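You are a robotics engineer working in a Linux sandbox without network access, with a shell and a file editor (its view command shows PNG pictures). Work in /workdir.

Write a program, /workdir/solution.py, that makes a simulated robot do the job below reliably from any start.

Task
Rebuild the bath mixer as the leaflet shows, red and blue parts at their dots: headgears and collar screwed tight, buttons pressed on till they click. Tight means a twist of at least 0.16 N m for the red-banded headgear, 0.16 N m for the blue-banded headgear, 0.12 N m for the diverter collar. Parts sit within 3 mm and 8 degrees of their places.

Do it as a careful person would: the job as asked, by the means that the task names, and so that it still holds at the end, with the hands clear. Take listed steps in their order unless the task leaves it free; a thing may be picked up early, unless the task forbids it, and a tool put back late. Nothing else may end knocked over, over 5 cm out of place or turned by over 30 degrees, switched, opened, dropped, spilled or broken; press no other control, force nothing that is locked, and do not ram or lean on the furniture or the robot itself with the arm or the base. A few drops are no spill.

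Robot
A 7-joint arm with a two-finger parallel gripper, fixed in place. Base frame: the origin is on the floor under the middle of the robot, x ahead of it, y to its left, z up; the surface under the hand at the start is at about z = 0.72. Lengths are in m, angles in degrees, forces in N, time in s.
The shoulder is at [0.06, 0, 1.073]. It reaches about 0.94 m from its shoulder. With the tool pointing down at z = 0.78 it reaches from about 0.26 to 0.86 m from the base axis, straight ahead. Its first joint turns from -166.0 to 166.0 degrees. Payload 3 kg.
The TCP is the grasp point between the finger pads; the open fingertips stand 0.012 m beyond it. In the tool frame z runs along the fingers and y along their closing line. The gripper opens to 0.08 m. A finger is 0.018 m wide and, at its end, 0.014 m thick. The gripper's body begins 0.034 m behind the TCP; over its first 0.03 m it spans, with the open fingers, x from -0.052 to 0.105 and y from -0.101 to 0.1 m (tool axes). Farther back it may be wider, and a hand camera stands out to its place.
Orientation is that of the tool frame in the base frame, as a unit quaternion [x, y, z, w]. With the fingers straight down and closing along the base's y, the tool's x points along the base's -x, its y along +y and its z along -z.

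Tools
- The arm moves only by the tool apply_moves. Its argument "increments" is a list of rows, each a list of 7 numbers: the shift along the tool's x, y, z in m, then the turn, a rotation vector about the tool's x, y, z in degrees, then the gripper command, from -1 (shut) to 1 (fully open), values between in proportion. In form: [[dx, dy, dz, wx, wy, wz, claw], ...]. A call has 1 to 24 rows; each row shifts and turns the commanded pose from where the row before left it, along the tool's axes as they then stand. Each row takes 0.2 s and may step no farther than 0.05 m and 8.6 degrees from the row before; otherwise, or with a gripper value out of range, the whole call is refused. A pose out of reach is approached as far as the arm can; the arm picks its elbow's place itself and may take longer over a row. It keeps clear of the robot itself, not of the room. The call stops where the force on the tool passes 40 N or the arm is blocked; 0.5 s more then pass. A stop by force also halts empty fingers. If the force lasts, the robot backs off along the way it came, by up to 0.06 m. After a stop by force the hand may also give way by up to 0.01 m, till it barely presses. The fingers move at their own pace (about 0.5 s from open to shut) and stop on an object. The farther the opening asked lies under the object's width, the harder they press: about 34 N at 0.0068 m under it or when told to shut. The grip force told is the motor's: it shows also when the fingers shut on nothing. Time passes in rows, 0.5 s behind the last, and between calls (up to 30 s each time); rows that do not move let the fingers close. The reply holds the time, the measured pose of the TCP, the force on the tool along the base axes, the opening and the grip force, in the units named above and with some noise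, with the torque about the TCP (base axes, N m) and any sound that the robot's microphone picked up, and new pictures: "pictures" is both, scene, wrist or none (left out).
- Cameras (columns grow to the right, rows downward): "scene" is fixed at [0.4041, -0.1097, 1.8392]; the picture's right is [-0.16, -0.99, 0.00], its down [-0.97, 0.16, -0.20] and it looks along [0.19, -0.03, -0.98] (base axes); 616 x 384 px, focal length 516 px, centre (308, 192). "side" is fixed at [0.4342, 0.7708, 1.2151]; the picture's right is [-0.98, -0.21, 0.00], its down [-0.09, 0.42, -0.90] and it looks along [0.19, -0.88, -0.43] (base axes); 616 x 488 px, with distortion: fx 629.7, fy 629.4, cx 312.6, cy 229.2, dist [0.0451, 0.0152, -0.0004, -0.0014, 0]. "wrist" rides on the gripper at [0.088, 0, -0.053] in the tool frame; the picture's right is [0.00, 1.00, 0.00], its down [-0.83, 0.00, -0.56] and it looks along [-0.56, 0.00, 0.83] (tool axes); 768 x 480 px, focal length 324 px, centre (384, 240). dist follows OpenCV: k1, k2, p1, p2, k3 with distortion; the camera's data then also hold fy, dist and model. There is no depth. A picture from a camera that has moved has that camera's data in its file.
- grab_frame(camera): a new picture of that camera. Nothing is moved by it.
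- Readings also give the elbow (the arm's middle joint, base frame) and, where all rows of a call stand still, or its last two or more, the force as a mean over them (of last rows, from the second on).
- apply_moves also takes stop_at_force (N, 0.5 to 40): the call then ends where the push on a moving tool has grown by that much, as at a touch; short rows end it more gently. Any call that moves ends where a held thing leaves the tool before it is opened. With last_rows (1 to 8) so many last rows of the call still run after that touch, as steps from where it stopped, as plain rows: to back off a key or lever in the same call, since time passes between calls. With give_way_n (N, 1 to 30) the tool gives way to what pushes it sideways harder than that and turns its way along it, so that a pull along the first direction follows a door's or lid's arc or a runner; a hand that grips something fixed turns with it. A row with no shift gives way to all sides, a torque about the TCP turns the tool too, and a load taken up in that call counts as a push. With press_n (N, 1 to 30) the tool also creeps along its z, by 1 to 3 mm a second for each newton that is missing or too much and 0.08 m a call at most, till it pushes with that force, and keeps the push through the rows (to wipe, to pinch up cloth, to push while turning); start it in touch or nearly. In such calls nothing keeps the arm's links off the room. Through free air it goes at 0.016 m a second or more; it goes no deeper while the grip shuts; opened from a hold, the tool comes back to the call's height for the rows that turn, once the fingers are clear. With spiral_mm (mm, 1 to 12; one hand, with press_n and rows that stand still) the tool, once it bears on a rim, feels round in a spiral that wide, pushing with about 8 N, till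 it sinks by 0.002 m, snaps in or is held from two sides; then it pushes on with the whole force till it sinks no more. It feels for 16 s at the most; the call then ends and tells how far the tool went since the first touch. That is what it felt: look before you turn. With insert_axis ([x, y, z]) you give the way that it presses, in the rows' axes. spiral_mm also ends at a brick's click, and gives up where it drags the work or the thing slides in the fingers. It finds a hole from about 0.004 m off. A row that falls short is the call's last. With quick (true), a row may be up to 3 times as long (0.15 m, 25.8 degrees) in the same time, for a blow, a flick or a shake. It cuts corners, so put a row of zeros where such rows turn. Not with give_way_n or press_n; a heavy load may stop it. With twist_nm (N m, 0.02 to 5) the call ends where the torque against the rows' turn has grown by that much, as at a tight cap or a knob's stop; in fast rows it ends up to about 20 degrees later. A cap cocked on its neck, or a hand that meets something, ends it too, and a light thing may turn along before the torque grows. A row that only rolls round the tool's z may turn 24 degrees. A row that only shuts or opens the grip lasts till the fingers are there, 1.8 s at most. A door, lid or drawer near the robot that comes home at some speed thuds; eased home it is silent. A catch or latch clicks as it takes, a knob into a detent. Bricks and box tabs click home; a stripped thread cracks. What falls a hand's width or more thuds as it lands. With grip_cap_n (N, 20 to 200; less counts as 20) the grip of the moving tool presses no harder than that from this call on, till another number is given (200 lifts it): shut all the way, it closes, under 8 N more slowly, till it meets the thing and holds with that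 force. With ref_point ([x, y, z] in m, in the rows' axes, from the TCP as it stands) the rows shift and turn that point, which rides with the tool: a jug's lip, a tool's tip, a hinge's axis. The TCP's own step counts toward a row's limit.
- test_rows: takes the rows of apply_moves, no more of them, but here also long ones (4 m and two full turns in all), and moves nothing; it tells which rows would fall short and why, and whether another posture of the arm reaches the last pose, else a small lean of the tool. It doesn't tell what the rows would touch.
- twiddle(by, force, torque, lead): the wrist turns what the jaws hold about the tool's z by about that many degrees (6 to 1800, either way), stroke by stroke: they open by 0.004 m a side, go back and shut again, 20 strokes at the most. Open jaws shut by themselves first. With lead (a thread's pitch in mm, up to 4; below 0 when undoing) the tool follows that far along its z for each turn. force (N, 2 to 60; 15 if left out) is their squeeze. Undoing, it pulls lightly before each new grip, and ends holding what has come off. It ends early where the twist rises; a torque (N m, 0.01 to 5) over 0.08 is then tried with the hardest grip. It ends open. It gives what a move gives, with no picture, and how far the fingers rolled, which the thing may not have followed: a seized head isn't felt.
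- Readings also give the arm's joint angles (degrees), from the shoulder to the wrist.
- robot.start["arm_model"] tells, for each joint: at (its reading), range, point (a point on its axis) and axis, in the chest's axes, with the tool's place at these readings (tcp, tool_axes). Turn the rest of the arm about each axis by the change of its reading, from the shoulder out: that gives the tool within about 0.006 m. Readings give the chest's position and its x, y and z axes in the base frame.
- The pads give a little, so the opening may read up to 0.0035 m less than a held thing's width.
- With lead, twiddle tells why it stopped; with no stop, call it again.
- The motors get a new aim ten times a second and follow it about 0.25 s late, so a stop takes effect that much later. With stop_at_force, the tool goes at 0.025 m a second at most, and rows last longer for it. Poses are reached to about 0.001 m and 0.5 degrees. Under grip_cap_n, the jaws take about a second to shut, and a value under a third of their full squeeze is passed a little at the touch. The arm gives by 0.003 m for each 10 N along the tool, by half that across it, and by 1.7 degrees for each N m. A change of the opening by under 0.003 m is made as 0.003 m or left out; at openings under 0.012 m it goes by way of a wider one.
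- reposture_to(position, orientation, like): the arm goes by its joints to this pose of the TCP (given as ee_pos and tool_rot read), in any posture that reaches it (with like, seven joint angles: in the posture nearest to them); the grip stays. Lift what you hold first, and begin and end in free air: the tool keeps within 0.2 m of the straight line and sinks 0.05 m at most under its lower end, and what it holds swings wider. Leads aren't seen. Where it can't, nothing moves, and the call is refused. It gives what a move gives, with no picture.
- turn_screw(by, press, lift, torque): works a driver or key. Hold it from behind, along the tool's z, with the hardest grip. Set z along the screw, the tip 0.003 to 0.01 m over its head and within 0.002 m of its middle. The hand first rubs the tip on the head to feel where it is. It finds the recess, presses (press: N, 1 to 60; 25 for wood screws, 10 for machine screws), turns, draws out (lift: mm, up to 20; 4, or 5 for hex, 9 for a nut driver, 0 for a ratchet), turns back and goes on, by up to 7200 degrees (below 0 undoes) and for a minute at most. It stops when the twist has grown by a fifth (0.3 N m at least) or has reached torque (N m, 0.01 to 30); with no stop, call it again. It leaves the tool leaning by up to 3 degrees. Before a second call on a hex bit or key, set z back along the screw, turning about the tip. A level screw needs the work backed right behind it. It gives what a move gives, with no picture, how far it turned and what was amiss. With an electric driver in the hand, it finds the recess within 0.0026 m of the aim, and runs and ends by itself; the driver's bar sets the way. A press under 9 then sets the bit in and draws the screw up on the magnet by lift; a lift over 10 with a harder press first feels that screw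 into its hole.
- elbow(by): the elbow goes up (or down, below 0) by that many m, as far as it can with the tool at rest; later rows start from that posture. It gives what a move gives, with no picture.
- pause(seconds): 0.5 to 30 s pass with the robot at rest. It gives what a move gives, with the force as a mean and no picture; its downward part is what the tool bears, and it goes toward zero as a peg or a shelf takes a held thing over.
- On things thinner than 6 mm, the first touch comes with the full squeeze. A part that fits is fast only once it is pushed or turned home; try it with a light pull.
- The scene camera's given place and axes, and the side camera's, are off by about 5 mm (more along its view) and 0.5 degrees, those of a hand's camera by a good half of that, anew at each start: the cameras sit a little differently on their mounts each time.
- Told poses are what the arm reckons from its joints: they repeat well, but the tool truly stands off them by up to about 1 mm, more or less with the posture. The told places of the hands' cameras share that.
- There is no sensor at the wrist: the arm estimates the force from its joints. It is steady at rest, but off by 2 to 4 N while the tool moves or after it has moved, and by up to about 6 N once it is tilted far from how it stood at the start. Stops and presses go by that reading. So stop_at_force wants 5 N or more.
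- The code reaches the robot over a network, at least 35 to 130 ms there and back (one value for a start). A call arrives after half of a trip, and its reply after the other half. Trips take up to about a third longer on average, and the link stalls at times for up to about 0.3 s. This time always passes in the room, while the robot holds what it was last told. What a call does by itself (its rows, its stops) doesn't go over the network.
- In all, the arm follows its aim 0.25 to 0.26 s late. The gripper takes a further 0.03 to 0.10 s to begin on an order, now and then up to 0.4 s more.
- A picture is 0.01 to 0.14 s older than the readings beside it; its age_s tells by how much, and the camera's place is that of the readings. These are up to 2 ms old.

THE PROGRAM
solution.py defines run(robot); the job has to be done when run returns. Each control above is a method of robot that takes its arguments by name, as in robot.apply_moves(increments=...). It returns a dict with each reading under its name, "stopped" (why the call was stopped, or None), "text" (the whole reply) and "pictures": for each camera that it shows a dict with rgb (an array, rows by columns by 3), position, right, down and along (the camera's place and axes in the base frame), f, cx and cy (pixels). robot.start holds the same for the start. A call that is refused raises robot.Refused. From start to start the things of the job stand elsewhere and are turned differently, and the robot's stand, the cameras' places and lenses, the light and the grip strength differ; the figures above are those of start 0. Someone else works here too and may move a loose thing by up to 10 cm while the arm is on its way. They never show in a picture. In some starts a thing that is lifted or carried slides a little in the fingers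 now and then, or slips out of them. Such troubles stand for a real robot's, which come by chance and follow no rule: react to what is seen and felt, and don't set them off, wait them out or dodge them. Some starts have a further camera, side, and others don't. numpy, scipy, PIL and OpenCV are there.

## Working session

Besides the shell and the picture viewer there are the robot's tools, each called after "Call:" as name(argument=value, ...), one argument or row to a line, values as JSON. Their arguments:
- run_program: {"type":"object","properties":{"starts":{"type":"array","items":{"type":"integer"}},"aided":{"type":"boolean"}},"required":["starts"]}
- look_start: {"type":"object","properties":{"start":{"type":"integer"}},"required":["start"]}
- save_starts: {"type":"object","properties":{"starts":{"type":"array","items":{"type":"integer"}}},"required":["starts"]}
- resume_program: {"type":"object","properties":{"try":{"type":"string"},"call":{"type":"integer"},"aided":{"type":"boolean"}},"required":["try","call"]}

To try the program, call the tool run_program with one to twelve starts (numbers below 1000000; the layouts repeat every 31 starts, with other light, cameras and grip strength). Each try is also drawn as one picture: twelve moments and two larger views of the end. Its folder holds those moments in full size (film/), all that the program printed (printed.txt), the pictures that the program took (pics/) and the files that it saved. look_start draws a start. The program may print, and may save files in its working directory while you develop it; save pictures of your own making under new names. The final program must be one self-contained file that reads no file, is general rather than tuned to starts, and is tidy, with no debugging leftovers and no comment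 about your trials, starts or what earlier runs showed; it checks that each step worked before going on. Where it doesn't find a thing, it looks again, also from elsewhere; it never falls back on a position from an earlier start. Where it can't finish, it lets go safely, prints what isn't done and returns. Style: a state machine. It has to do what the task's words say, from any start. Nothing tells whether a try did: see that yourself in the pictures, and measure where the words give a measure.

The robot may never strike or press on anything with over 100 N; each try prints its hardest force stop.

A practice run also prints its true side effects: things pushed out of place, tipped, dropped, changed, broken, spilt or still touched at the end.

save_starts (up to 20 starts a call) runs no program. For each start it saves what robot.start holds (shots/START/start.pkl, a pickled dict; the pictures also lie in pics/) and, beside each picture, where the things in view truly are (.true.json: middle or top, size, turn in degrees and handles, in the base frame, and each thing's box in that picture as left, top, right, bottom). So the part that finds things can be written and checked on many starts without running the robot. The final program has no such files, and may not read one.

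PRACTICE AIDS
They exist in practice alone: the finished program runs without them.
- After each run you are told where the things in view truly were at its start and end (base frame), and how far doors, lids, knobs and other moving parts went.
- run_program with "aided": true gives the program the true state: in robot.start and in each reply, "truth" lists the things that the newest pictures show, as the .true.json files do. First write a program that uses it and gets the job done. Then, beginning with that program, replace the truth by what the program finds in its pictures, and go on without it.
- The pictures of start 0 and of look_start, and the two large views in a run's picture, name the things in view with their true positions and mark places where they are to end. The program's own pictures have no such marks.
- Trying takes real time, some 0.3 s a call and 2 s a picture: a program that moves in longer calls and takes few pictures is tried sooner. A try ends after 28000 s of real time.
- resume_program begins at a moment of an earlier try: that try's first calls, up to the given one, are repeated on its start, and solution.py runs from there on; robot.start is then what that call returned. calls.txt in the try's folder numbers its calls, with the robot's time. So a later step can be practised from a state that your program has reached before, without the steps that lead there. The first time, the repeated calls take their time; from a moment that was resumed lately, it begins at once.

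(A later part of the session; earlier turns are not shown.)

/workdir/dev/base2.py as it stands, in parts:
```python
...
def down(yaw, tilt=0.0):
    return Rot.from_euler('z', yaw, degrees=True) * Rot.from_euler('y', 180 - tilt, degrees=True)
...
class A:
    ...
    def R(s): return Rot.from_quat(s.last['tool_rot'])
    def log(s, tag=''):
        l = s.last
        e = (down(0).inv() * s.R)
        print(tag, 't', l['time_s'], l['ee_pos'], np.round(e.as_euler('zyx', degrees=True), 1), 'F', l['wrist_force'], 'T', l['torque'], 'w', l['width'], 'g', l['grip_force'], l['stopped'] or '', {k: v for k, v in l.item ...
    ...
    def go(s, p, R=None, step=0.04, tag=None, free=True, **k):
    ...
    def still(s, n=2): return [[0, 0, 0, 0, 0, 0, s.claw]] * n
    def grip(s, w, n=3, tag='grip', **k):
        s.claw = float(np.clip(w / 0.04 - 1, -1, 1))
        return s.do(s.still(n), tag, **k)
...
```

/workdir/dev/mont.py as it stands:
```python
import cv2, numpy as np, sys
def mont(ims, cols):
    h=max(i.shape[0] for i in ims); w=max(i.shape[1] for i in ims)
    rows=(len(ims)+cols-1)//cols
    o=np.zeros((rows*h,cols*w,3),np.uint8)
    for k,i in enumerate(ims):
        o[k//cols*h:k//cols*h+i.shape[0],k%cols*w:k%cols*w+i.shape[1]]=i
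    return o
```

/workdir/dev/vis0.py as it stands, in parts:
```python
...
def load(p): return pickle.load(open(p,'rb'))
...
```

View /workdir/tmp/m1.png

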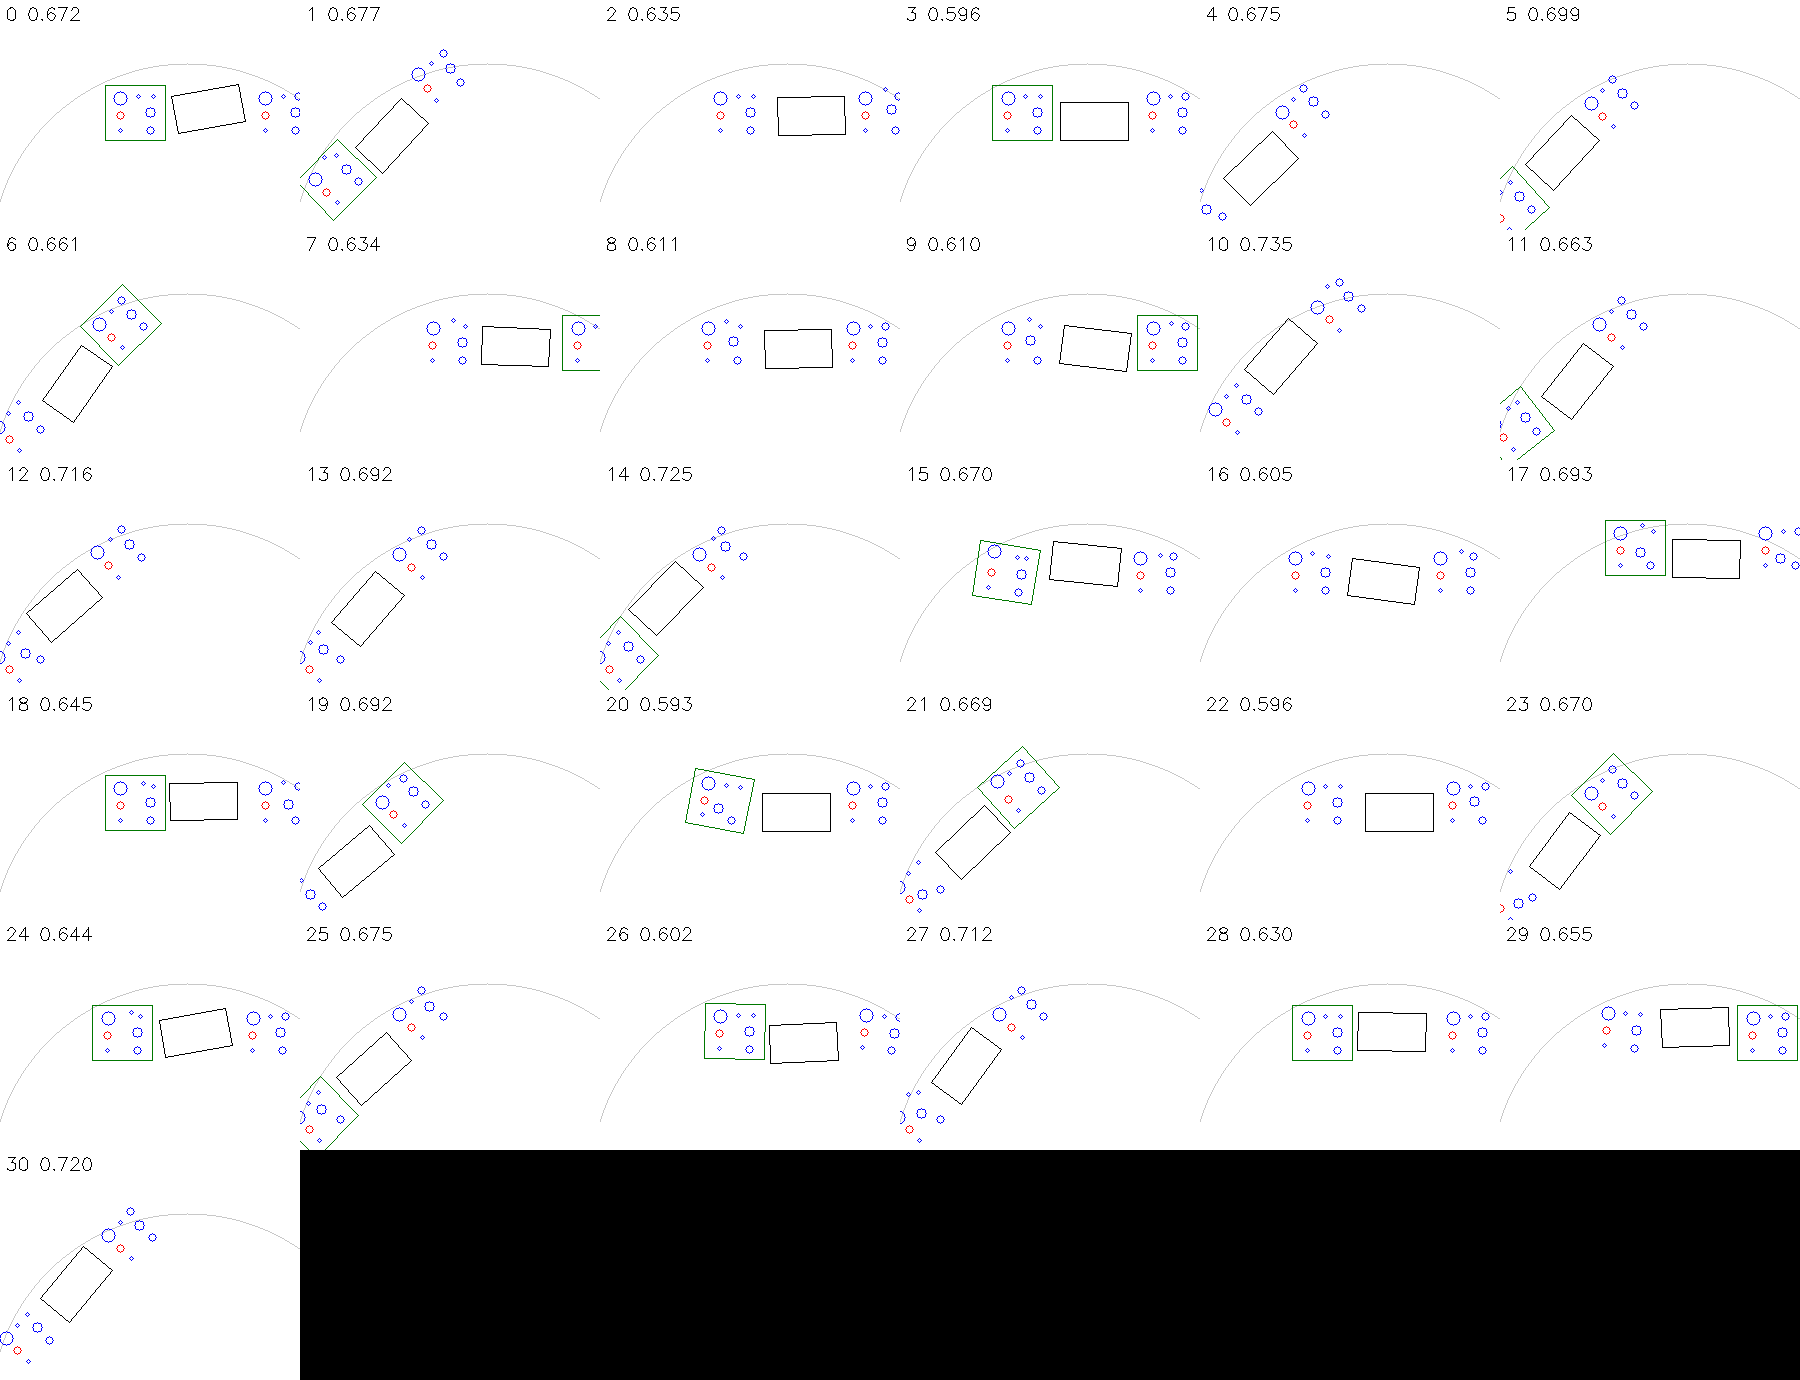

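```bash
cd /workdir && df -h . | tail -1; du -sh runs; ls runs/006_start0/pics | head -8; cat runs/006_start0/pics/$(ls runs/006_start0/pics | grep json | sed -n 5p); head -20 runs/006_start0/calls.txt | cut -c1-150; python3 -c "
import pickle
d=pickle.load(open('shots/3/start.pkl','rb'))
print({k:v for k,v in d.items() if k not in('pictures','text')})
print({k:v for k,v in d['pictures']['scene'].items() if k!='rgb'})
"
```

```text
/dev/vda        252G  1.9G   80G   3% /
381M	runs
000_scene.json
000_scene.png
000_side.json
000_side.png
000_wrist.json
000_wrist.png
009_wrist.json
009_wrist.png
{"position": [0.627, -0.0273, 0.9323], "right": [0.5693, 0.8221, -0.0015], "down": [0.6794, -0.4696, 0.5638], "along": [0.4627, -0.322, -0.8259], "f": 324.5, "cx": 384.0, "cy": 240.0, "age_s": 0.043}1 3.3 s apply_moves
2 5.7 s apply_moves
3 6.4 s apply_moves
4 7.2 s apply_moves
5 8.0 s apply_moves
6 8.9 s apply_moves
7 9.7 s apply_moves
8 11.1 s apply_moves
9 12.8 s apply_moves
10 14.2 s apply_moves
11 16.1 s apply_moves
12 17.5 s apply_moves
13 21.5 s apply_moves
14 22.9 s apply_moves
15 24.6 s apply_moves
16 26.0 s apply_moves
17 27.0 s apply_moves
18 28.4 s apply_moves
19 30.1 s apply_moves
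20 31.5 s apply_moves
{'stopped': None, 'time_s': 0.0, 'ee_pos': [0.4228, 0.2089, 0.9835], 'tool_rot': [0.0, 1.0, 0.0, 0.0], 'wrist_force': [0.0, -0.1, -0.1], 'torque': [-0.01, -0.03, 0.03], 'width': 0.0801, 'grip_force': 0.1, 'joint angles': [29.9, -15.0, 0.0, 149.2, 0.0, 45.7, 30.0], 'elbow': [0.058, -0.0011, 1.3998], 'chest position': [0.0, -0.0, 1.073], 'chest axes': [[1.0, 0.0, 0.0], [0.0, 1.0, 0.0], [0.0, 0.0, 1.0]], 'arm_model': {'at': [29.95, -14.96, 0.01, 149.22, -0.02, 45.75, 29.97], 'range': [[-164.0, 164.0], [-99.0, 99.0], [-164.0, 164.0], [6.0, 174.0], [-164.0, 164.0], [-33.0, 179.0], [-209.0, 119.0]], 'point': [[0.06, 0.0, 0.0], [0.06, 0.0, 0.0], [-0.0107, -0.0407, 0.3053], [0.0584, -0.0009, 0.3266], [0.3465, 0.1651, 0.1176], [0.3465, 0.1651, 0.1176], [0.4228, 0.2091, 0.0106]], 'axis': [[0.0, 0.0, 1.0], [-0.4992, 0.8665, 0.0], [-0.2237, -0.1289, 0.9661], [-0.4993, 0.8664, 0.0], [0.6205, 0.3576, -0.698], [-0.4995, 0.8663, -0.0003], [-0.0001, -0.0003, -1.0]], 'slides': [False, False, False, False, False, False, False], 'tcp': [0.4227, 0.209, -0.0894], 'tool_axes': [[-1.0, 0.0, 0.0001], [0.0, 1.0, -0.0003], [-0.0001, -0.0003, -1.0]]}}
{'position': array([ 0.2248, -0.1706,  1.7841]), 'right': array([ 0.1298, -0.9915,  0.    ]), 'down': array([-0.9304, -0.1218, -0.3456]), 'along': array([ 0.3427,  0.0449, -0.9384]), 'f': 527.5, 'cx': 308.0, 'cy': 192.0, 'age_s': 0.043}
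```

```bash
cd /workdir && cat > dev/ex6.py <<'E'
GR = {'piston': (.757, .011, .790), 'collar': (.7265, .0312, .807), 'jumper': (.740, .0088, .788), 'ring': (.731, .0343, .795), 'headgear': (.7395, .0238, .8), 'shroud': (.732, .043, .795), 'handle': (.7265, .0312, .832), 'button': (.7265, .0195, .849)}
def run(robot):
    a = A(robot); a.log = lambda tag='': None
    LOG = []
    def shot(tag, cams='wrist'):
        a.last = robot.apply_moves(increments=a.still(1), pictures=cams)
        LOG.append(dict(tag=tag, pic=a.last['pictures']['wrist'], last={k: v for k, v in a.last.items() if k != 'pictures'}))
        return a.last['truth']
    def near(T, key, xy):
        c = [t for t in T if key in t['name']]
        return min(c, key=lambda t: np.linalg.norm(np.array(t['centre'][:2]) - xy)) if c else None
    b = [t for t in robot.start['truth'] if 'body' in t['name']][0]
    yaw = b['yaw'] + 90; y = np.radians(yaw); back = np.array([np.cos(y), np.sin(y)]); left = np.array([-np.sin(y), np.cos(y)])
    neck = np.array(b['centre'][:2]) + 0.0305 * back
    a.go([*a.cp[:2], 0.97]); a.go([*(neck - 0.03 * back), 0.97], down(yaw)); shot('body_high')
    for d in (-80, -30, 30, 80):
        a.go([*neck, 0.86], down(yaw + d)); shot(f'body_{d}')
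    for k in (1, -1):
        for d in (45 * k, -45 * k):
            a.go([*(neck + 0.09 * k * left), 0.85], down(yaw + d)); shot(f'tap{k}_{d}')
    P = {}
    for k in (1, -1):
        a.go([*a.cp[:2], 0.92])
        c = neck + 0.29 * k * left - 0.04 * back
        for j, q in enumerate([c + 0.05 * back, c - 0.03 * back]):
            r = q - [0.06, 0]; q = [0.06, 0] + r * min(1, 0.78 / np.linalg.norm(r))
            a.go([*q, 0.92], down(yaw)); T = shot(f'tray{k}_{j}')
            for t in T:
                for key in GR:
                    if key in t['name'] and (np.array(t['centre'][:2]) - neck) @ left * k > 0: P[key, k] = t
    for key in GR:
        for k in (1, -1):
            if (key, k) not in P: continue
            xy = np.array(P[key, k]['centre'][:2]); tip, w, foot = GR[key]
            r = xy - [0.06, 0]; az = np.degrees(np.arctan2(r[1], r[0]))
            far = np.linalg.norm(r) > 0.79
            q = [0.06, 0] + r * min(1, 0.785 / np.linalg.norm(r))
            a.go([*a.cp[:2], 0.90]); a.grip(0.08, n=1)
            a.go([*q, 0.90], down(yaw))
            for d in (-40, 40):
                a.go([*q, 0.82], down(yaw + d)); t = near(shot(f'{key}{k}_v{d}'), key, xy)
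                if t and np.linalg.norm(t['centre'][:2] - xy) > 0.002:
                    print('MOVED', key, k, d, xy, t['centre'], t['yaw'], t['tilt']); xy = np.array(t['centre'][:2])
                    r = xy - [0.06, 0]; far = np.linalg.norm(r) > 0.79; q = [0.06, 0] + r * min(1, 0.785 / np.linalg.norm(r))
            if far or not t: continue
            gy = t['yaw'] + 90
            if key == 'handle': gy = (t['yaw'] + 45 - yaw + 45) % 90 - 45 + yaw
            elif key == 'headgear': gy = (gy - yaw + 30) % 60 - 30 + yaw
            else: gy = yaw
            a.grip(w + 0.018, n=1); a.go([*xy, 0.81], down(gy)); a.go([*xy, tip + 0.025]); a.go([*xy, tip + 0.012], step=0.005)
            a.grip(0, n=1)
            def rel(tag):
                t = near(shot(f'{key}{k}_{tag}'), key, a.p[:2])
                if t is None: return np.full(4, 99.), None
                return np.r_[a.R.inv().apply(np.array(t['centre']) - a.p) * 1000, t['tilt']], t
            r0, t0 = rel('grip')
            if abs(a.last['width'] - w) > 0.003: print('MISS', key, k, a.last['width'], t0['centre'], xy); a.grip(0.06); continue
            seat = neck + (0 if key in ('piston', 'collar') else 0.09 * k) * left
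            z = max(foot + 0.03, 0.84) + tip + 0.012 - 0.724; lost = False
            for tag, ps in (('lift', [[*xy, z]]), ('hover', [[*seat, z]]), ('back', [[*xy, z], [*xy, tip + 0.03]])):
                for p in ps:
                    a.go(p)
                    if a.last['stopped']: print('STOP', key, k, tag, a.last['stopped'], a.p, a.last['width'], a.last.get('heard')); break
                r1, t = rel(tag)
                if abs(r1 - r0).max() > 1.6: print('SLID', key, k, tag, np.round(r1 - r0, 1), a.last['width'], t and (t['centre'], t['yaw'], t['tilt'], t0['yaw']), a.last.get('heard'))
                r0 = r1
                if a.last['width'] < w - 0.004: lost = True; break
            if not lost: a.go([*xy, tip + 0.0125], step=0.004, stop_at_force=10)
            a.grip(w + 0.018, n=2); a.go([*a.cp[:2], 0.88])
    a.go([*a.cp[:2], 0.95])
    pickle.dump(LOG, open('log.pkl', 'wb'))
E
cat dev/base2.py dev/ex6.py > solution.py
```

```text
(no output)
```

Call:
run_program(
  starts=[2,3,5,7,9,11],
  aided=true,
)

```text
start 2: the program ran to its end; ended at 461 s after 336 calls; force stops 0; side effects: none; picture: runs/015_start2/film.png
truly, at the start (base frame, m): bath mixer body middle [0.635, -0.096, 0.766], turned -89.0 degrees; tap jumper middle [0.58, 0.27, 0.737], turned -90.0 degrees; fibre sealing ring middle [0.58, 0.15, 0.734], turned -90.0 degrees; bell shroud middle [0.65, 0.15, 0.742], turned -90.0 degrees; crosshead handle middle [0.708, 0.268, 0.732], turned -45.0 degrees; tap jumper middle [0.58, -0.31, 0.737], turned -90.0 degrees; fibre sealing ring middle [0.58, -0.43, 0.734], turned -90.0 degrees; bell shroud middle [0.662, -0.416, 0.742], turned 173.0 degrees; crosshead handle middle [0.708, -0.312, 0.732],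 turned -45.0 degrees; diverter piston middle [0.716, 0.138, 0.747], turned -90.0 degrees; red-banded headgear middle [0.64, 0.27, 0.754], turned -90.0 degrees; red tap button middle [0.714, 0.198, 0.73], turned -90.0 degrees; blue-banded headgear middle [0.64, -0.31, 0.754], turned -90.0 degrees; blue tap button middle [0.741, -0.391, 0.73], turned 26.0 degrees; diverter collar middle [0.716, -0.442, 0.731], turned -90.0 degrees
truly, at the end (base frame, m): bath mixer body middle [0.635, -0.096, 0.766], turned -89.0 degrees; tap jumper middle [0.58, 0.268, 0.737], turned -90.0 degrees; fibre sealing ring middle [0.58, 0.148, 0.734], turned -90.0 degrees; bell shroud middle [0.65, 0.147, 0.742], turned -90.0 degrees; crosshead handle middle [0.708, 0.264, 0.732], turned -46.0 degrees; tap jumper middle [0.58, -0.312, 0.737], turned -95.0 degrees; fibre sealing ring middle [0.58, -0.433, 0.734], turned -90.0 degrees; bell shroud middle [0.662, -0.419, 0.742], turned 170.0 degrees; crosshead handle middle [0.705, -0.317, 0.732], turned -45.0 degrees; diverter piston middle [0.716, 0.137, 0.747], turned -90.0 degrees; red-banded headgear middle [0.64, 0.268, 0.754], turned -90.0 degrees; red tap button middle [0.714, 0.194, 0.73], turned -90.0 degrees; blue-banded headgear middle [0.64, -0.312, 0.754], turned -90.0 degrees; blue tap button middle [0.741, -0.397, 0.73], turned 26.0 degrees; diverter collar middle [0.716, -0.443, 0.731], turned -90.0 degrees; cold tap tray middle [0.648, -0.372, 0.728], turned -90.0 degrees
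SLID handle -1 hover [ 0.1 -0.1  1.   4. ] 0.0312 ([0.665, -0.189, 0.869], -45.0, 4, -46.0) None

start 3: the program ran to its end; ended at 462 s after 343 calls; force stops 0; side effects: none; picture: runs/015_start3/film.png
truly, at the start (base frame, m): bath mixer body middle [0.614, -0.027, 0.766], turned -90.0 degrees; tap jumper middle [0.58, 0.32, 0.737], turned -90.0 degrees; fibre sealing ring middle [0.58, 0.2, 0.734], turned -90.0 degrees; bell shroud middle [0.65, 0.2, 0.742], turned -90.0 degrees; crosshead handle middle [0.708, 0.318, 0.732], turned -45.0 degrees; tap jumper middle [0.58, -0.26, 0.737], turned -90.0 degrees; fibre sealing ring middle [0.58, -0.38, 0.734], turned -90.0 degrees; bell shroud middle [0.65, -0.38, 0.742], turned -90.0 degrees; crosshead handle middle [0.708, -0.262, 0.732], turned -45.0 degrees; diverter piston middle [0.716, 0.188, 0.747], turned -90.0 degrees; red-banded headgear middle [0.64, 0.32, 0.754], turned -90.0 degrees; red tap button middle [0.714, 0.248, 0.73], turned -90.0 degrees; blue-banded headgear middle [0.64, -0.26, 0.754], turned -90.0 degrees; blue tap button middle [0.714, -0.332, 0.73], turned -90.0 degrees; diverter collar middle [0.716, -0.392, 0.731], turned -90.0 degrees; hot tap tray middle [0.648, 0.26, 0.728], turned -90.0 degrees
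truly, at the end (base frame, m): bath mixer body middle [0.614, -0.027, 0.766], turned -90.0 degrees; tap jumper middle [0.58, 0.319, 0.737], turned -90.0 degrees; fibre sealing ring middle [0.58, 0.198, 0.734], turned -90.0 degrees; bell shroud middle [0.65, 0.197, 0.742], turned -90.0 degrees; crosshead handle middle [0.708, 0.314, 0.732], turned -46.0 degrees; tap jumper middle [0.571, -0.322, 0.737], turned -96.0 degrees; fibre sealing ring middle [0.581, -0.384, 0.734], turned -89.0 degrees; bell shroud middle [0.65, -0.383, 0.742], turned -90.0 degrees; crosshead handle middle [0.706, -0.261, 0.732], turned -34.0 degrees; diverter piston middle [0.716, 0.187, 0.747], turned -90.0 degrees; red-banded headgear middle [0.64, 0.319, 0.754], turned -90.0 degrees; red tap button middle [0.714, 0.243, 0.73], turned -90.0 degrees; blue-banded headgear middle [0.64, -0.262, 0.754], turned -90.0 degrees; blue tap button middle [0.714, -0.337, 0.73], turned -90.0 degrees; diverter collar middle [0.715, -0.395, 0.731], turned -90.0 degrees; cold tap tray middle [0.648, -0.322, 0.728], turned -90.0 degrees
MISS handle -1 0.0405 [0.706, -0.261, 0.732] [ 0.708 -0.262]

start 5: the program ran to its end; ended at 429 s after 320 calls; force stops 0; side effects: none; picture: runs/015_start5/film.png
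truly, at the start (base frame, m): bath mixer body middle [0.489, 0.5, 0.766], turned -43.0 degrees; tap jumper middle [0.182, 0.713, 0.737], turned -48.0 degrees; fibre sealing ring middle [0.263, 0.624, 0.734], turned -48.0 degrees; bell shroud middle [0.315, 0.671, 0.742], turned -48.0 degrees; crosshead handle middle [0.278, 0.798, 0.732], turned -3.0 degrees; tap jumper middle [0.594, 0.297, 0.737], turned -45.0 degrees; fibre sealing ring middle [0.679, 0.212, 0.734], turned -45.0 degrees; bell shroud middle [0.728, 0.261, 0.742], turned -45.0 degrees; crosshead handle middle [0.686, 0.386, 0.732], turned 0.0 degrees; diverter piston middle [0.372, 0.707, 0.747], turned -48.0 degrees; red-banded headgear middle [0.227, 0.753, 0.754], turned -48.0 degrees; red tap button middle [0.33, 0.75, 0.73], turned -48.0 degrees; blue-banded headgear middle [0.636, 0.339, 0.754], turned -45.0 degrees; blue tap button middle [0.74, 0.341, 0.73], turned -45.0 degrees; diverter collar middle [0.784, 0.3, 0.731], turned -45.0 degrees; hot tap tray middle [0.273, 0.714, 0.728], turned -48.0 degrees
truly, at the end (base frame, m): bath mixer body middle [0.489, 0.5, 0.766], turned -43.0 degrees; tap jumper middle [0.183, 0.711, 0.737], turned -49.0 degrees; fibre sealing ring middle [0.264, 0.624, 0.734], turned -48.0 degrees; bell shroud middle [0.315, 0.671, 0.742], turned -48.0 degrees; crosshead handle middle [0.278, 0.797, 0.732], turned -3.0 degrees; tap jumper middle [0.594, 0.297, 0.737], turned -45.0 degrees; fibre sealing ring middle [0.679, 0.212, 0.734], turned -45.0 degrees; bell shroud middle [0.729, 0.262, 0.742], turned -45.0 degrees; crosshead handle middle [0.685, 0.384, 0.732], turned 0.0 degrees; diverter piston middle [0.372, 0.707, 0.747], turned -48.0 degrees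; red-banded headgear middle [0.227, 0.753, 0.754], turned -48.0 degrees; red tap button middle [0.33, 0.75, 0.73], turned -48.0 degrees; blue-banded headgear middle [0.637, 0.34, 0.754], turned -45.0 degrees; blue tap button middle [0.74, 0.34, 0.73], turned -45.0 degrees; diverter collar middle [0.784, 0.298, 0.731], turned -45.0 degrees; cold tap tray middle [0.684, 0.302, 0.728], turned -45.0 degrees

start 7: the program ran to its end; ended at 442 s after 332 calls; force stops 0; side effects: none; picture: runs/015_start7/film.png
truly, at the start (base frame, m): bath mixer body middle [0.633, -0.113, 0.766], turned -92.0 degrees; tap jumper middle [0.58, 0.22, 0.737], turned -90.0 degrees; fibre sealing ring middle [0.58, 0.1, 0.734], turned -90.0 degrees; bell shroud middle [0.65, 0.1, 0.742], turned -90.0 degrees; crosshead handle middle [0.708, 0.218, 0.732], turned -45.0 degrees; tap jumper middle [0.58, -0.36, 0.737], turned -90.0 degrees; fibre sealing ring middle [0.58, -0.48, 0.734], turned -90.0 degrees; bell shroud middle [0.65, -0.48, 0.742], turned -90.0 degrees; crosshead handle middle [0.708, -0.362, 0.732], turned -45.0 degrees; diverter piston middle [0.716, 0.088, 0.747], turned -90.0 degrees; red-banded headgear middle [0.64, 0.22, 0.754], turned -90.0 degrees; red tap button middle [0.739, 0.137, 0.73], turned -112.0 degrees; blue-banded headgear middle [0.64, -0.36, 0.754], turned -90.0 degrees; blue tap button middle [0.714, -0.432, 0.73], turned -90.0 degrees; diverter collar middle [0.716, -0.492, 0.731], turned -90.0 degrees; cold tap tray middle [0.648, -0.42, 0.728], turned -90.0 degrees
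truly, at the end (base frame, m): bath mixer body middle [0.642, -0.126, 0.766], turned -96.0 degrees; tap jumper middle [0.579, 0.219, 0.737], turned -90.0 degrees; fibre sealing ring middle [0.58, 0.1, 0.734], turned -90.0 degrees; bell shroud middle [0.649, 0.1, 0.742], turned -90.0 degrees; crosshead handle middle [0.709, 0.219, 0.732], turned -45.0 degrees; tap jumper middle [0.58, -0.36, 0.737], turned -86.0 degrees; fibre sealing ring middle [0.58, -0.48, 0.734], turned -90.0 degrees; bell shroud middle [0.65, -0.479, 0.742], turned -90.0 degrees; crosshead handle middle [0.705, -0.361, 0.732], turned -45.0 degrees; diverter piston middle [0.716, 0.088, 0.747], turned -90.0 degrees; red-banded headgear middle [0.681, -0.04, 0.83], turned -91.0 degrees; red tap button middle [0.739, 0.137, 0.73], turned -112.0 degrees; blue-banded headgear middle [0.64, -0.36, 0.754], turned -90.0 degrees; blue tap button middle [0.714, -0.433, 0.73], turned -90.0 degrees; diverter collar middle [0.716, -0.492, 0.731], turned -90.0 degrees; cold tap tray middle [0.648, -0.42, 0.728], turned -90.0 degrees
SLID headgear 1 hover [-0.4  0.5  6.   2. ] 0.0171 ([0.666, -0.024, 0.863], -90.0, 2, -90.0) None
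SLID handle 1 back [ 0.2 -0.   0.3  3. ] 0.0311 ([0.709, 0.219, 0.749], -45.0, 4, -45.0) None

start 9: the program ran to its end; ended at 486 s after 343 calls; force stops 0; side effects: none; picture: runs/015_start9/film.png
truly, at the start (base frame, m): bath mixer body middle [0.626, -0.031, 0.766], turned -97.0 degrees; tap jumper middle [0.58, 0.32, 0.737], turned -90.0 degrees; fibre sealing ring middle [0.58, 0.2, 0.734], turned -90.0 degrees; bell shroud middle [0.658, 0.228, 0.742], turned 24.0 degrees; crosshead handle middle [0.708, 0.318, 0.732], turned -45.0 degrees; tap jumper middle [0.58, -0.26, 0.737], turned -90.0 degrees; fibre sealing ring middle [0.58, -0.38, 0.734], turned -90.0 degrees; bell shroud middle [0.65, -0.38, 0.742], turned -90.0 degrees; crosshead handle middle [0.708, -0.262, 0.732], turned -45.0 degrees; diverter piston middle [0.716, 0.188, 0.747], turned -90.0 degrees; red-banded headgear middle [0.64, 0.32, 0.754], turned -90.0 degrees; red tap button middle [0.742, 0.232, 0.73], turned -155.0 degrees; blue-banded headgear middle [0.64, -0.26, 0.754], turned -90.0 degrees; blue tap button middle [0.727, -0.336, 0.73], turned 13.0 degrees; diverter collar middle [0.716, -0.392, 0.731], turned -90.0 degrees; cold tap tray middle [0.648, -0.32, 0.728], turned -90.0 degrees
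truly, at the end (base frame, m): bath mixer body middle [0.626, -0.031, 0.766], turned -97.0 degrees; tap jumper middle [0.58, 0.314, 0.737], turned -89.0 degrees; fibre sealing ring middle [0.581, 0.196, 0.734], turned -88.0 degrees; bell shroud middle [0.658, 0.222, 0.742], turned 27.0 degrees; crosshead handle middle [0.707, 0.31, 0.732], turned -46.0 degrees; tap jumper middle [0.579, -0.268, 0.737], turned -87.0 degrees; fibre sealing ring middle [0.581, -0.387, 0.734], turned -89.0 degrees; bell shroud middle [0.65, -0.389, 0.742], turned -89.0 degrees; crosshead handle middle [0.706, -0.265, 0.732], turned -30.0 degrees; diverter piston middle [0.717, 0.185, 0.747], turned -89.0 degrees; red-banded headgear middle [0.64, 0.317, 0.754], turned -90.0 degrees; red tap button middle [0.742, 0.224, 0.73], turned -154.0 degrees; blue-banded headgear middle [0.639, -0.265, 0.754], turned -89.0 degrees; blue tap button middle [0.726, -0.347, 0.73], turned 11.0 degrees; diverter collar middle [0.717, -0.398, 0.731], turned -81.0 degrees; cold tap tray middle [0.648, -0.325, 0.728], turned -89.0 degrees
SLID collar -1 back [ 0.  -0.5  3.3 -2. ] 0.0302 ([0.715, -0.394, 0.747], -82.0, 0, -89.0) None
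SLID jumper -1 hover [-0.9  0.4  3.2 -1. ] 0.009 ([0.646, -0.127, 0.852], -87.0, 0, -89.0) None
MOVED headgear -1 -40 [ 0.64 -0.26] [0.639, -0.262, 0.754] -89.0 0
MOVED shroud 1 -40 [0.658 0.228] [0.658, 0.226, 0.742] 25.0 0
MOVED shroud -1 -40 [ 0.65 -0.38] [0.65, -0.384, 0.742] -90.0 0
MOVED handle 1 -40 [0.708 0.318] [0.707, 0.316, 0.732] -45.0 0
SLID handle 1 back [0.5 0.2 1.5 4. ] 0.031 ([0.707, 0.311, 0.749], -45.0, 7, -46.0) None
MOVED handle -1 -40 [ 0.708 -0.262] [0.707, -0.266, 0.732] -44.0 0
MISS handle -1 0.0403 [0.706, -0.265, 0.732] [ 0.707 -0.266]
MOVED button 1 -40 [0.742 0.232] [0.742, 0.23, 0.73] -155.0 0
MOVED button -1 -40 [ 0.727 -0.336] [0.727, -0.34, 0.73] 13.0 0

start 11: the program ran to its end; ended at 417 s after 308 calls; force stops 0; side effects: none; picture: runs/015_start11/film.png
truly, at the start (base frame, m): bath mixer body middle [0.493, 0.44, 0.766], turned -38.0 degrees; tap jumper middle [0.221, 0.698, 0.737], turned -52.0 degrees; fibre sealing ring middle [0.295, 0.604, 0.734], turned -52.0 degrees; bell shroud middle [0.35, 0.647, 0.742], turned -52.0 degrees; crosshead handle middle [0.324, 0.775, 0.732], turned -7.0 degrees; tap jumper middle [0.629, 0.261, 0.737], turned -45.0 degrees; fibre sealing ring middle [0.714, 0.177, 0.734], turned -45.0 degrees; bell shroud middle [0.764, 0.226, 0.742], turned -45.0 degrees; crosshead handle middle [0.721, 0.351, 0.732], turned 0.0 degrees; diverter piston middle [0.41, 0.678, 0.747], turned -52.0 degrees; red-banded headgear middle [0.269, 0.735, 0.754], turned -52.0 degrees; red tap button middle [0.385, 0.718, 0.73], turned 94.0 degrees; blue-banded headgear middle [0.672, 0.304, 0.754], turned -45.0 degrees; blue tap button middle [0.775, 0.305, 0.73], turned -45.0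 degrees; diverter collar middle [0.819, 0.264, 0.731], turned -45.0 degrees; hot tap tray middle [0.312, 0.693, 0.728], turned -52.0 degrees
truly, at the end (base frame, m): bath mixer body middle [0.493, 0.44, 0.766], turned -38.0 degrees; tap jumper middle [0.222, 0.698, 0.737], turned -51.0 degrees; fibre sealing ring middle [0.296, 0.602, 0.734], turned -53.0 degrees; bell shroud middle [0.347, 0.648, 0.742], turned -57.0 degrees; crosshead handle middle [0.323, 0.775, 0.732], turned -7.0 degrees; tap jumper middle [0.63, 0.262, 0.737], turned -45.0 degrees; fibre sealing ring middle [0.715, 0.177, 0.734], turned -58.0 degrees; bell shroud middle [0.763, 0.226, 0.742], turned -45.0 degrees; crosshead handle middle [0.72, 0.35, 0.732], turned 0.0 degrees; diverter piston middle [0.41, 0.677, 0.747], turned -52.0 degrees; red-banded headgear middle [0.249, 0.705, 0.735], turned -28.0 degrees; red tap button middle [0.385, 0.718, 0.73], turned 95.0 degrees; blue-banded headgear middle [0.672, 0.304, 0.754], turned -45.0 degrees; blue tap button middle [0.775, 0.306, 0.73], turned -45.0 degrees; diverter collar middle [0.819, 0.264, 0.731], turned -45.0 degrees; cold tap tray middle [0.72, 0.267, 0.728], turned -45.0 degrees
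SLID jumper 1 back [ 0.2 -0.8  1.6  0. ] 0.0087 ([0.222, 0.698, 0.754], -51.0, 0, -52.0) None
STOP headgear 1 lift stopped in row 3: the held thing left the tool; the commanded pose is now the measured one [0.2716 0.7373 0.8668] 0.0 None
SLID headgear 1 lift [ 34.7 -11.6 135.1 103. ] 0.0 ([0.249, 0.705, 0.735], -28.0, 103, -52.0) None
STOP shroud 1 lift stopped in row 3: the held thing left the tool; the commanded pose is now the measured one [0.3493 0.6471 0.86  ] 0.0 None
SLID shroud 1 lift [  0.6   1.9 116.8   0. ] 0.0 ([0.347, 0.648, 0.742], -57.0, 0, -52.0) None
SLID button 1 back [0.1 0.4 3.1 0. ] 0.0193 ([0.385, 0.717, 0.746], 95.0, 0, 94.0) None
```

```bash
cd /workdir && cat > dev/lg.py <<'E'
import pickle,sys,numpy as np
from scipy.spatial.transform import Rotation as Rot
np.set_printoptions(suppress=True,precision=4,linewidth=200)
L=pickle.load(open(f'runs/{sys.argv[1]}/log.pkl','rb'))
for e in L:
    if any(k in e['tag'] for k in sys.argv[2:]):
        l=e['last']; key=e['tag'].split('_')[0].rstrip('-1')
        c=[t for t in l['truth'] if key in t['name']]
        t=min(c,key=lambda t:np.linalg.norm(np.array(t['centre'])-l['ee_pos'])) if c else None
        print(e['tag'],l['time_s'],l['ee_pos'],np.round((Rot.from_quat(l['tool_rot'])*Rot.from_euler('y',180,degrees=True)).as_rotvec(degrees=True),2),l['width'],l['grip_force'],t and (t['centre'],t['tilt']))
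E
python3 dev/lg.py 015_start9 _grip; python3 dev/lg.py 015_start3 jumper-1 handle-1;  python3 dev/lg.py 015_start7 headgear1; python3 dev/lg.py 015_start11 headgear1 shroud1
```

```text
piston1_grip 60.4 [0.7149, 0.187, 0.7692] [ 0.11 -0.   -7.  ] 0.0112 38.5 ([0.716, 0.187, 0.747], 1)
collar-1_grip 92.4 [0.7144, -0.3932, 0.7378] [-0.   -0.11 -6.88] 0.031 37.1 ([0.716, -0.393, 0.732], 2)
jumper1_grip 128.4 [0.5789, 0.3181, 0.7524] [ 0.34 -0.   -6.88] 0.009 37.7 ([0.58, 0.318, 0.738], 0)
jumper-1_grip 160.3 [0.577, -0.2624, 0.7515] [ 0.23  0.23 -7.34] 0.009 38.0 ([0.579, -0.262, 0.738], 1)
ring1_grip 192.5 [0.579, 0.1976, 0.744] [ 0.11 -0.   -7.22] 0.0338 38.1 ([0.58, 0.197, 0.735], 0)
ring-1_grip 223.9 [0.5761, -0.3829, 0.7435] [ 0.11 -0.11 -7.22] 0.0335 37.4 ([0.58, -0.383, 0.735], 0)
headgear1_grip 256.6 [0.6398, 0.3166, 0.7523] [-0.11 -0.   -0.34] 0.0234 37.9 ([0.64, 0.316, 0.754], 1)
headgear-1_grip 289.0 [0.6347, -0.2657, 0.7514] [ 0.23 -0.11  0.46] 0.023 37.7 ([0.639, -0.266, 0.754], 1)
shroud1_grip 319.6 [0.658, 0.2223, 0.7446] [ 0.11  0.11 -7.45] 0.0428 38.1 ([0.657, 0.222, 0.743], 0)
shroud-1_grip 352.8 [0.6441, -0.3885, 0.7445] [ 0.23 -0.11 -7.68] 0.0421 37.7 ([0.65, -0.39, 0.743], 1)
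handle1_grip 385.8 [0.7076, 0.3109, 0.7403] [ 0.34 -0.   -0.57] 0.031 37.3 ([0.707, 0.311, 0.732], 2)
handle-1_grip 418.4 [0.7008, -0.2709, 0.7397] [ 0.   -0.    0.23] 0.0403 38.0 ([0.706, -0.265, 0.732], 3)
button1_grip 439.6 [0.7425, 0.2245, 0.74] [ 0.11  0.23 -7.8 ] 0.0191 38.0 ([0.742, 0.224, 0.73], 0)
button-1_grip 471.2 [0.7189, -0.3456, 0.7391] [ 0.23 -0.   -7.68] 0.0187 37.3 ([0.726, -0.347, 0.73], 0)
jumper-1_v-40 144.6 [0.5768, -0.2604, 0.8202] [ -0.12  -0.   -40.24] 0.0801 0.1 ([0.58, -0.26, 0.737], 0)
jumper-1_v40 148.1 [0.5767, -0.2604, 0.8199] [ 0.12  0.12 39.52] 0.0801 0.2 ([0.58, -0.26, 0.737], 0)
jumper-1_grip 154.9 [0.5764, -0.2606, 0.7518] [ 0.23 -0.11 -0.34] 0.0088 27.5 ([0.58, -0.26, 0.738], 1)
jumper-1_lift 156.8 [0.5762, -0.2607, 0.8676] [ 0.23 -0.11 -0.34] 0.0088 28.1 ([0.58, -0.26, 0.853], 1)
jumper-1_hover 158.9 [0.6414, -0.1176, 0.8677] [ 0.11 -0.11 -0.  ] 0.0088 28.2 ([0.645, -0.118, 0.853], 1)
jumper-1_back 162.2 [0.576, -0.2606, 0.7699] [ 0.11 -0.11 -0.  ] 0.0088 28.4 ([0.58, -0.261, 0.756], 1)
handle-1_v-40 386.7 [0.7012, -0.2658, 0.8192] [  0.12   0.12 -40.35] 0.0796 0.1 ([0.708, -0.263, 0.732], 0)
handle-1_v40 390.3 [0.7017, -0.266, 0.819] [-0.23 -0.   39.15] 0.0796 0.1 ([0.708, -0.263, 0.732], 0)
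handle-1_grip 396.9 [0.7015, -0.2659, 0.7377] [-0.   -0.11 -0.57] 0.0405 27.8 ([0.706, -0.261, 0.732], 0)
headgear1_v-40 211.1 [0.6404, 0.2204, 0.8206] [  0.23  -0.12 -42.2 ] 0.0801 0.0 ([0.64, 0.22, 0.754], 0)
headgear1_v40 214.7 [0.64, 0.2206, 0.8204] [-0.12 -0.12 37.7 ] 0.0801 0.0 ([0.64, 0.22, 0.754], 0)
headgear1_grip 221.1 [0.6402, 0.2205, 0.7526] [-0.   -0.   -0.34] 0.0234 38.3 ([0.64, 0.22, 0.754], 0)
headgear1_lift 223.0 [0.6403, 0.2206, 0.8678] [-0.   -0.   -0.46] 0.0234 37.9 ([0.64, 0.22, 0.869], 0)
headgear1_hover 225.8 [0.6659, -0.0239, 0.8678] [-0.   -0.   -0.34] 0.0171 37.8 ([0.666, -0.024, 0.863], 2)
headgear1_v-40 212.2 [0.2713, 0.737, 0.8192] [-0.11 -0.11 11.48] 0.0795 0.0 ([0.269, 0.735, 0.754], 0)
headgear1_v40 215.9 [0.2713, 0.7369, 0.8195] [ 0.    0.38 91.46] 0.0795 0.1 ([0.269, 0.735, 0.754], 0)
headgear1_grip 222.6 [0.2712, 0.7369, 0.7508] [-0.12  0.12 37.56] 0.0232 42.4 ([0.269, 0.735, 0.754], 0)
headgear1_lift 224.6 [0.2715, 0.7375, 0.8669] [-0.12 -0.   37.56] 0.0 32.4 ([0.249, 0.705, 0.735], 103)
shroud1_v-40 262.6 [0.3497, 0.647, 0.8195] [ 0.11  0.11 12.05] 0.0801 0.1 ([0.35, 0.646, 0.742], 0)
shroud1_v40 266.2 [0.35, 0.6471, 0.8198] [ 0.13 -0.13 91.94] 0.0801 0.1 ([0.35, 0.646, 0.742], 0)
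shroud1_grip 273.4 [0.3505, 0.6468, 0.743] [ 0.24 -0.12 51.95] 0.0417 42.1 ([0.35, 0.647, 0.742], 0)
shroud1_lift 275.6 [0.3494, 0.6471, 0.8598] [ 0.   -0.   51.95] 0.0 32.3 ([0.347, 0.648, 0.742], 0)
```

View /workdir/runs/015_start3/film.png

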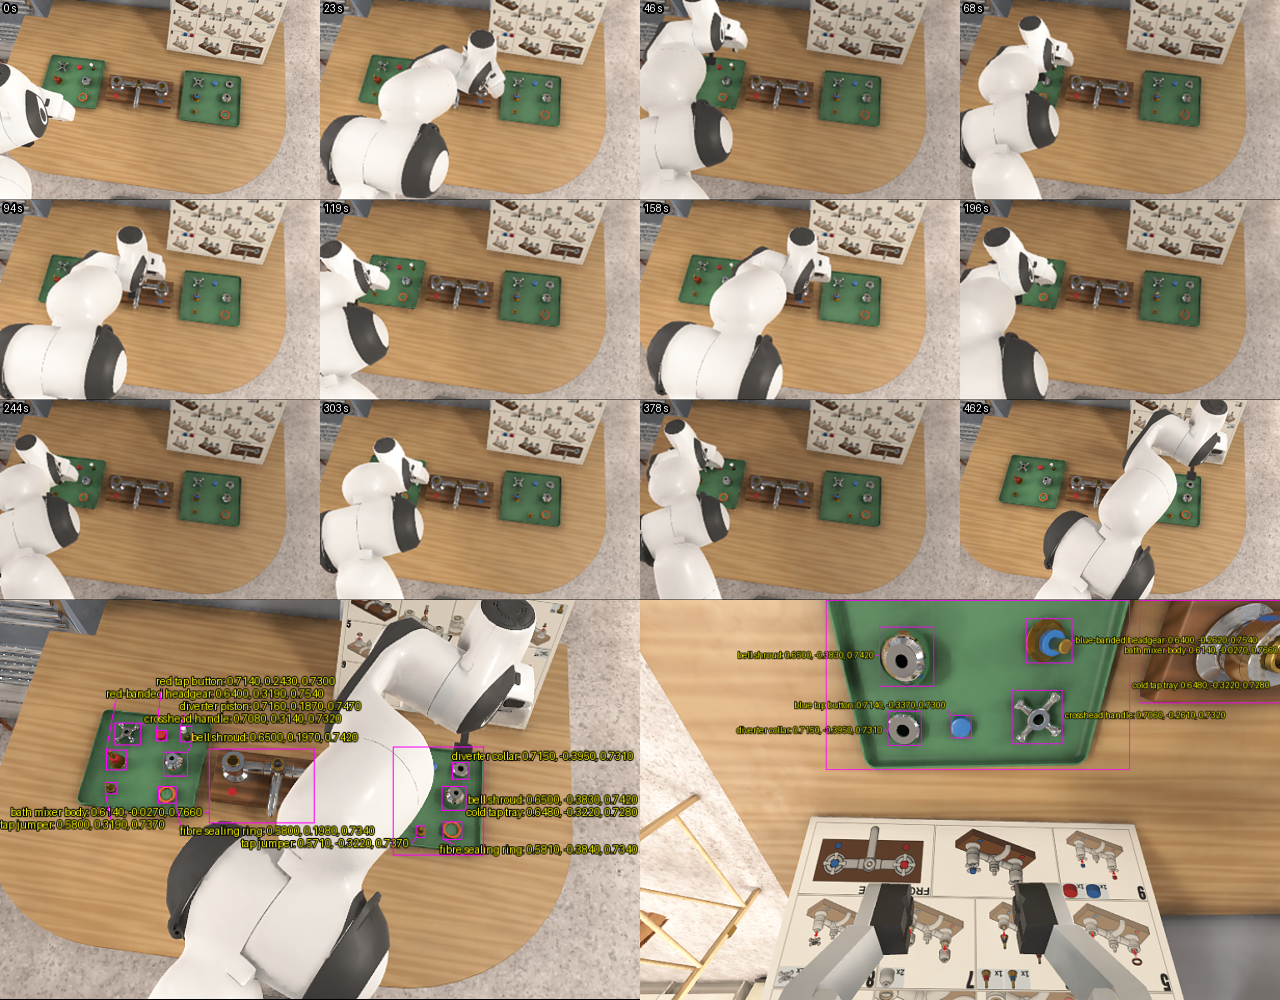

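```bash
cd /workdir && python3 -c "
import pickle,numpy as np
L=pickle.load(open('runs/015_start3/log.pkl','rb'))
for e in L[38:]:
    c=[t['centre'] for t in e['last']['truth'] if 'jumper' in t['name'] and t['centre'][1]<0]
    if c: print(e['tag'],e['last']['time_s'],e['last']['ee_pos'],c)
L=pickle.load(open('runs/015_start7/log.pkl','rb'))
p=None
for e in L:
    c=[(t['centre'],t['yaw']) for t in e['last']['truth'] if 'body' in t['name']]
    if c and c!=p: print(e['tag'],e['last']['time_s'],e['last']['ee_pos'],c); p=c
"; cat > dev/lm.py <<'E'
import pickle,sys,fnmatch
from mont import *
ims=[]; full='-f' in sys.argv; cache={}
for a in sys.argv[1:]:
    if a=='-f': continue
    r,pat=a.split(':')
    if r not in cache: cache={r:pickle.load(open(f'runs/{r}/log.pkl','rb'))}
    for e in cache[r]:
        if fnmatch.fnmatch(e['tag'],pat):
            im=e['pic']['rgb'][::-1,::-1,::-1]
            im=(im if full else im[30:330,234:534]).copy()
            cv2.putText(im,r[4:]+' '+e['tag'],(3,im.shape[0]-5),0,0.5,(0,255,255),1); ims.append(im)
cv2.imwrite('tmp/m1.png',mont(ims,2 if full else 6))
E
python3 dev/lm.py '015_start7:headgear1_[glh]*' '015_start7:handle1_[glb]*' '015_start9:collar-1_[ghb]*' '015_start9:jumper-1_[glh]*' '015_start9:handle1_[ghb]*' '015_start11:button1_[ghb]*' '015_start11:headgear1_[gl]*' '015_start11:shroud1_[gl]*' '015_start2:handle-1_[gh]*'
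```

```text
ring1_v40 176.8 [0.5784, 0.1992, 0.8202] [[0.58, -0.261, 0.737]]
ring1_grip 183.8 [0.5784, 0.1989, 0.7433] [[0.58, -0.261, 0.737]]
ring1_lift 185.8 [0.5782, 0.1989, 0.8589] [[0.58, -0.261, 0.737]]
ring1_hover 187.9 [0.6415, 0.0619, 0.8589] [[0.58, -0.261, 0.737]]
ring1_back 191.2 [0.5784, 0.1991, 0.7613] [[0.58, -0.261, 0.737]]
ring-1_v-40 203.1 [0.5755, -0.3814, 0.8198] [[0.58, -0.261, 0.737]]
ring-1_v40 206.6 [0.5757, -0.3816, 0.8192] [[0.58, -0.261, 0.737]]
ring-1_grip 213.2 [0.5758, -0.3819, 0.7429] [[0.58, -0.261, 0.737]]
ring-1_lift 215.1 [0.5755, -0.3817, 0.8581] [[0.58, -0.261, 0.737]]
ring-1_hover 217.9 [0.641, -0.1184, 0.8587] [[0.58, -0.261, 0.737]]
ring-1_back 221.7 [0.5752, -0.3815, 0.7599] [[0.58, -0.261, 0.737]]
headgear1_v-40 234.3 [0.639, 0.3185, 0.8197] [[0.58, -0.261, 0.737]]
headgear1_v40 237.8 [0.6385, 0.3183, 0.8198] [[0.58, -0.261, 0.737]]
headgear1_grip 244.3 [0.6392, 0.3181, 0.7515] [[0.58, -0.261, 0.737]]
headgear1_lift 246.3 [0.6388, 0.3186, 0.8671] [[0.58, -0.261, 0.737]]
headgear1_hover 249.0 [0.641, 0.0611, 0.8676] [[0.58, -0.261, 0.737]]
headgear1_back 252.9 [0.6394, 0.318, 0.7697] [[0.58, -0.261, 0.737]]
headgear-1_v-40 264.6 [0.635, -0.2623, 0.8196] [[0.58, -0.261, 0.737]]
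headgear-1_v40 268.1 [0.6355, -0.2619, 0.8191] [[0.58, -0.261, 0.737]]
headgear-1_grip 274.7 [0.6351, -0.2621, 0.7504] [[0.571, -0.322, 0.737]]
headgear-1_lift 276.6 [0.6353, -0.2624, 0.8668] [[0.571, -0.322, 0.737]]
headgear-1_hover 278.8 [0.6405, -0.1191, 0.8671] [[0.571, -0.322, 0.737]]
headgear-1_back 282.1 [0.6354, -0.2624, 0.7689] [[0.571, -0.322, 0.737]]
shroud1_v-40 294.6 [0.6486, 0.1966, 0.8202] [[0.571, -0.322, 0.737]]
shroud1_v40 298.2 [0.6482, 0.1972, 0.82] [[0.571, -0.322, 0.737]]
shroud1_grip 305.2 [0.6482, 0.1971, 0.744] [[0.571, -0.322, 0.737]]
shroud1_lift 307.3 [0.648, 0.1974, 0.8597] [[0.571, -0.322, 0.737]]
shroud1_hover 309.4 [0.6409, 0.0607, 0.8596] [[0.571, -0.322, 0.737]]
shroud1_back 312.7 [0.6485, 0.1971, 0.7619] [[0.571, -0.322, 0.737]]
shroud-1_v-40 324.4 [0.6433, -0.3832, 0.8198] [[0.571, -0.322, 0.737]]
shroud-1_v40 328.0 [0.6433, -0.3828, 0.8197] [[0.571, -0.322, 0.737]]
shroud-1_grip 335.0 [0.6433, -0.3831, 0.7435] [[0.571, -0.322, 0.737]]
shroud-1_lift 336.9 [0.6436, -0.3829, 0.8595] [[0.571, -0.322, 0.737]]
shroud-1_hover 339.7 [0.6402, -0.12, 0.8593] [[0.571, -0.322, 0.737]]
shroud-1_back 343.7 [0.643, -0.383, 0.7615] [[0.571, -0.322, 0.737]]
handle1_v-40 355.9 [0.7077, 0.3145, 0.82] [[0.571, -0.322, 0.737]]
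handle1_v40 359.5 [0.7071, 0.3152, 0.8204] [[0.571, -0.322, 0.737]]
handle1_grip 366.0 [0.707, 0.3145, 0.7385] [[0.571, -0.322, 0.737]]
handle1_lift 368.3 [0.707, 0.3145, 0.8767] [[0.571, -0.322, 0.737]]
handle1_hover 371.0 [0.6406, 0.0603, 0.8763] [[0.571, -0.322, 0.737]]
handle1_back 375.0 [0.7073, 0.3143, 0.7569] [[0.571, -0.322, 0.737]]
handle-1_v-40 386.7 [0.7012, -0.2658, 0.8192] [[0.571, -0.322, 0.737]]
handle-1_v40 390.3 [0.7017, -0.266, 0.819] [[0.571, -0.322, 0.737]]
handle-1_grip 396.9 [0.7015, -0.2659, 0.7377] [[0.571, -0.322, 0.737]]
button1_v-40 406.2 [0.7137, 0.2437, 0.8196] [[0.571, -0.322, 0.737]]
button1_v40 409.7 [0.7136, 0.2434, 0.8198] [[0.571, -0.322, 0.737]]
button1_grip 416.8 [0.7142, 0.2436, 0.7382] [[0.571, -0.322, 0.737]]
button1_lift 418.9 [0.7132, 0.2432, 0.8934] [[0.571, -0.322, 0.737]]
button1_hover 421.4 [0.642, 0.0594, 0.8931] [[0.571, -0.322, 0.737]]
button1_back 425.1 [0.7137, 0.2437, 0.7566] [[0.571, -0.322, 0.737]]
button-1_v-40 438.8 [0.7071, -0.3368, 0.8194] [[0.571, -0.322, 0.737]]
button-1_v40 442.4 [0.7066, -0.3369, 0.8193] [[0.571, -0.322, 0.737]]
button-1_grip 448.9 [0.7066, -0.3368, 0.7379] [[0.571, -0.322, 0.737]]
button-1_lift 451.2 [0.7063, -0.3369, 0.8925] [[0.571, -0.322, 0.737]]
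button-1_hover 453.7 [0.6395, -0.1212, 0.8929] [[0.571, -0.322, 0.737]]
button-1_back 457.6 [0.7066, -0.3367, 0.7556] [[0.571, -0.322, 0.737]]
body_high 3.5 [0.6333, -0.1128, 0.9693] [([0.633, -0.113, 0.766], -92.0)]
shroud1_hover 277.9 [0.6631, -0.0225, 0.8601] [([0.642, -0.126, 0.766], -96.0)]
```

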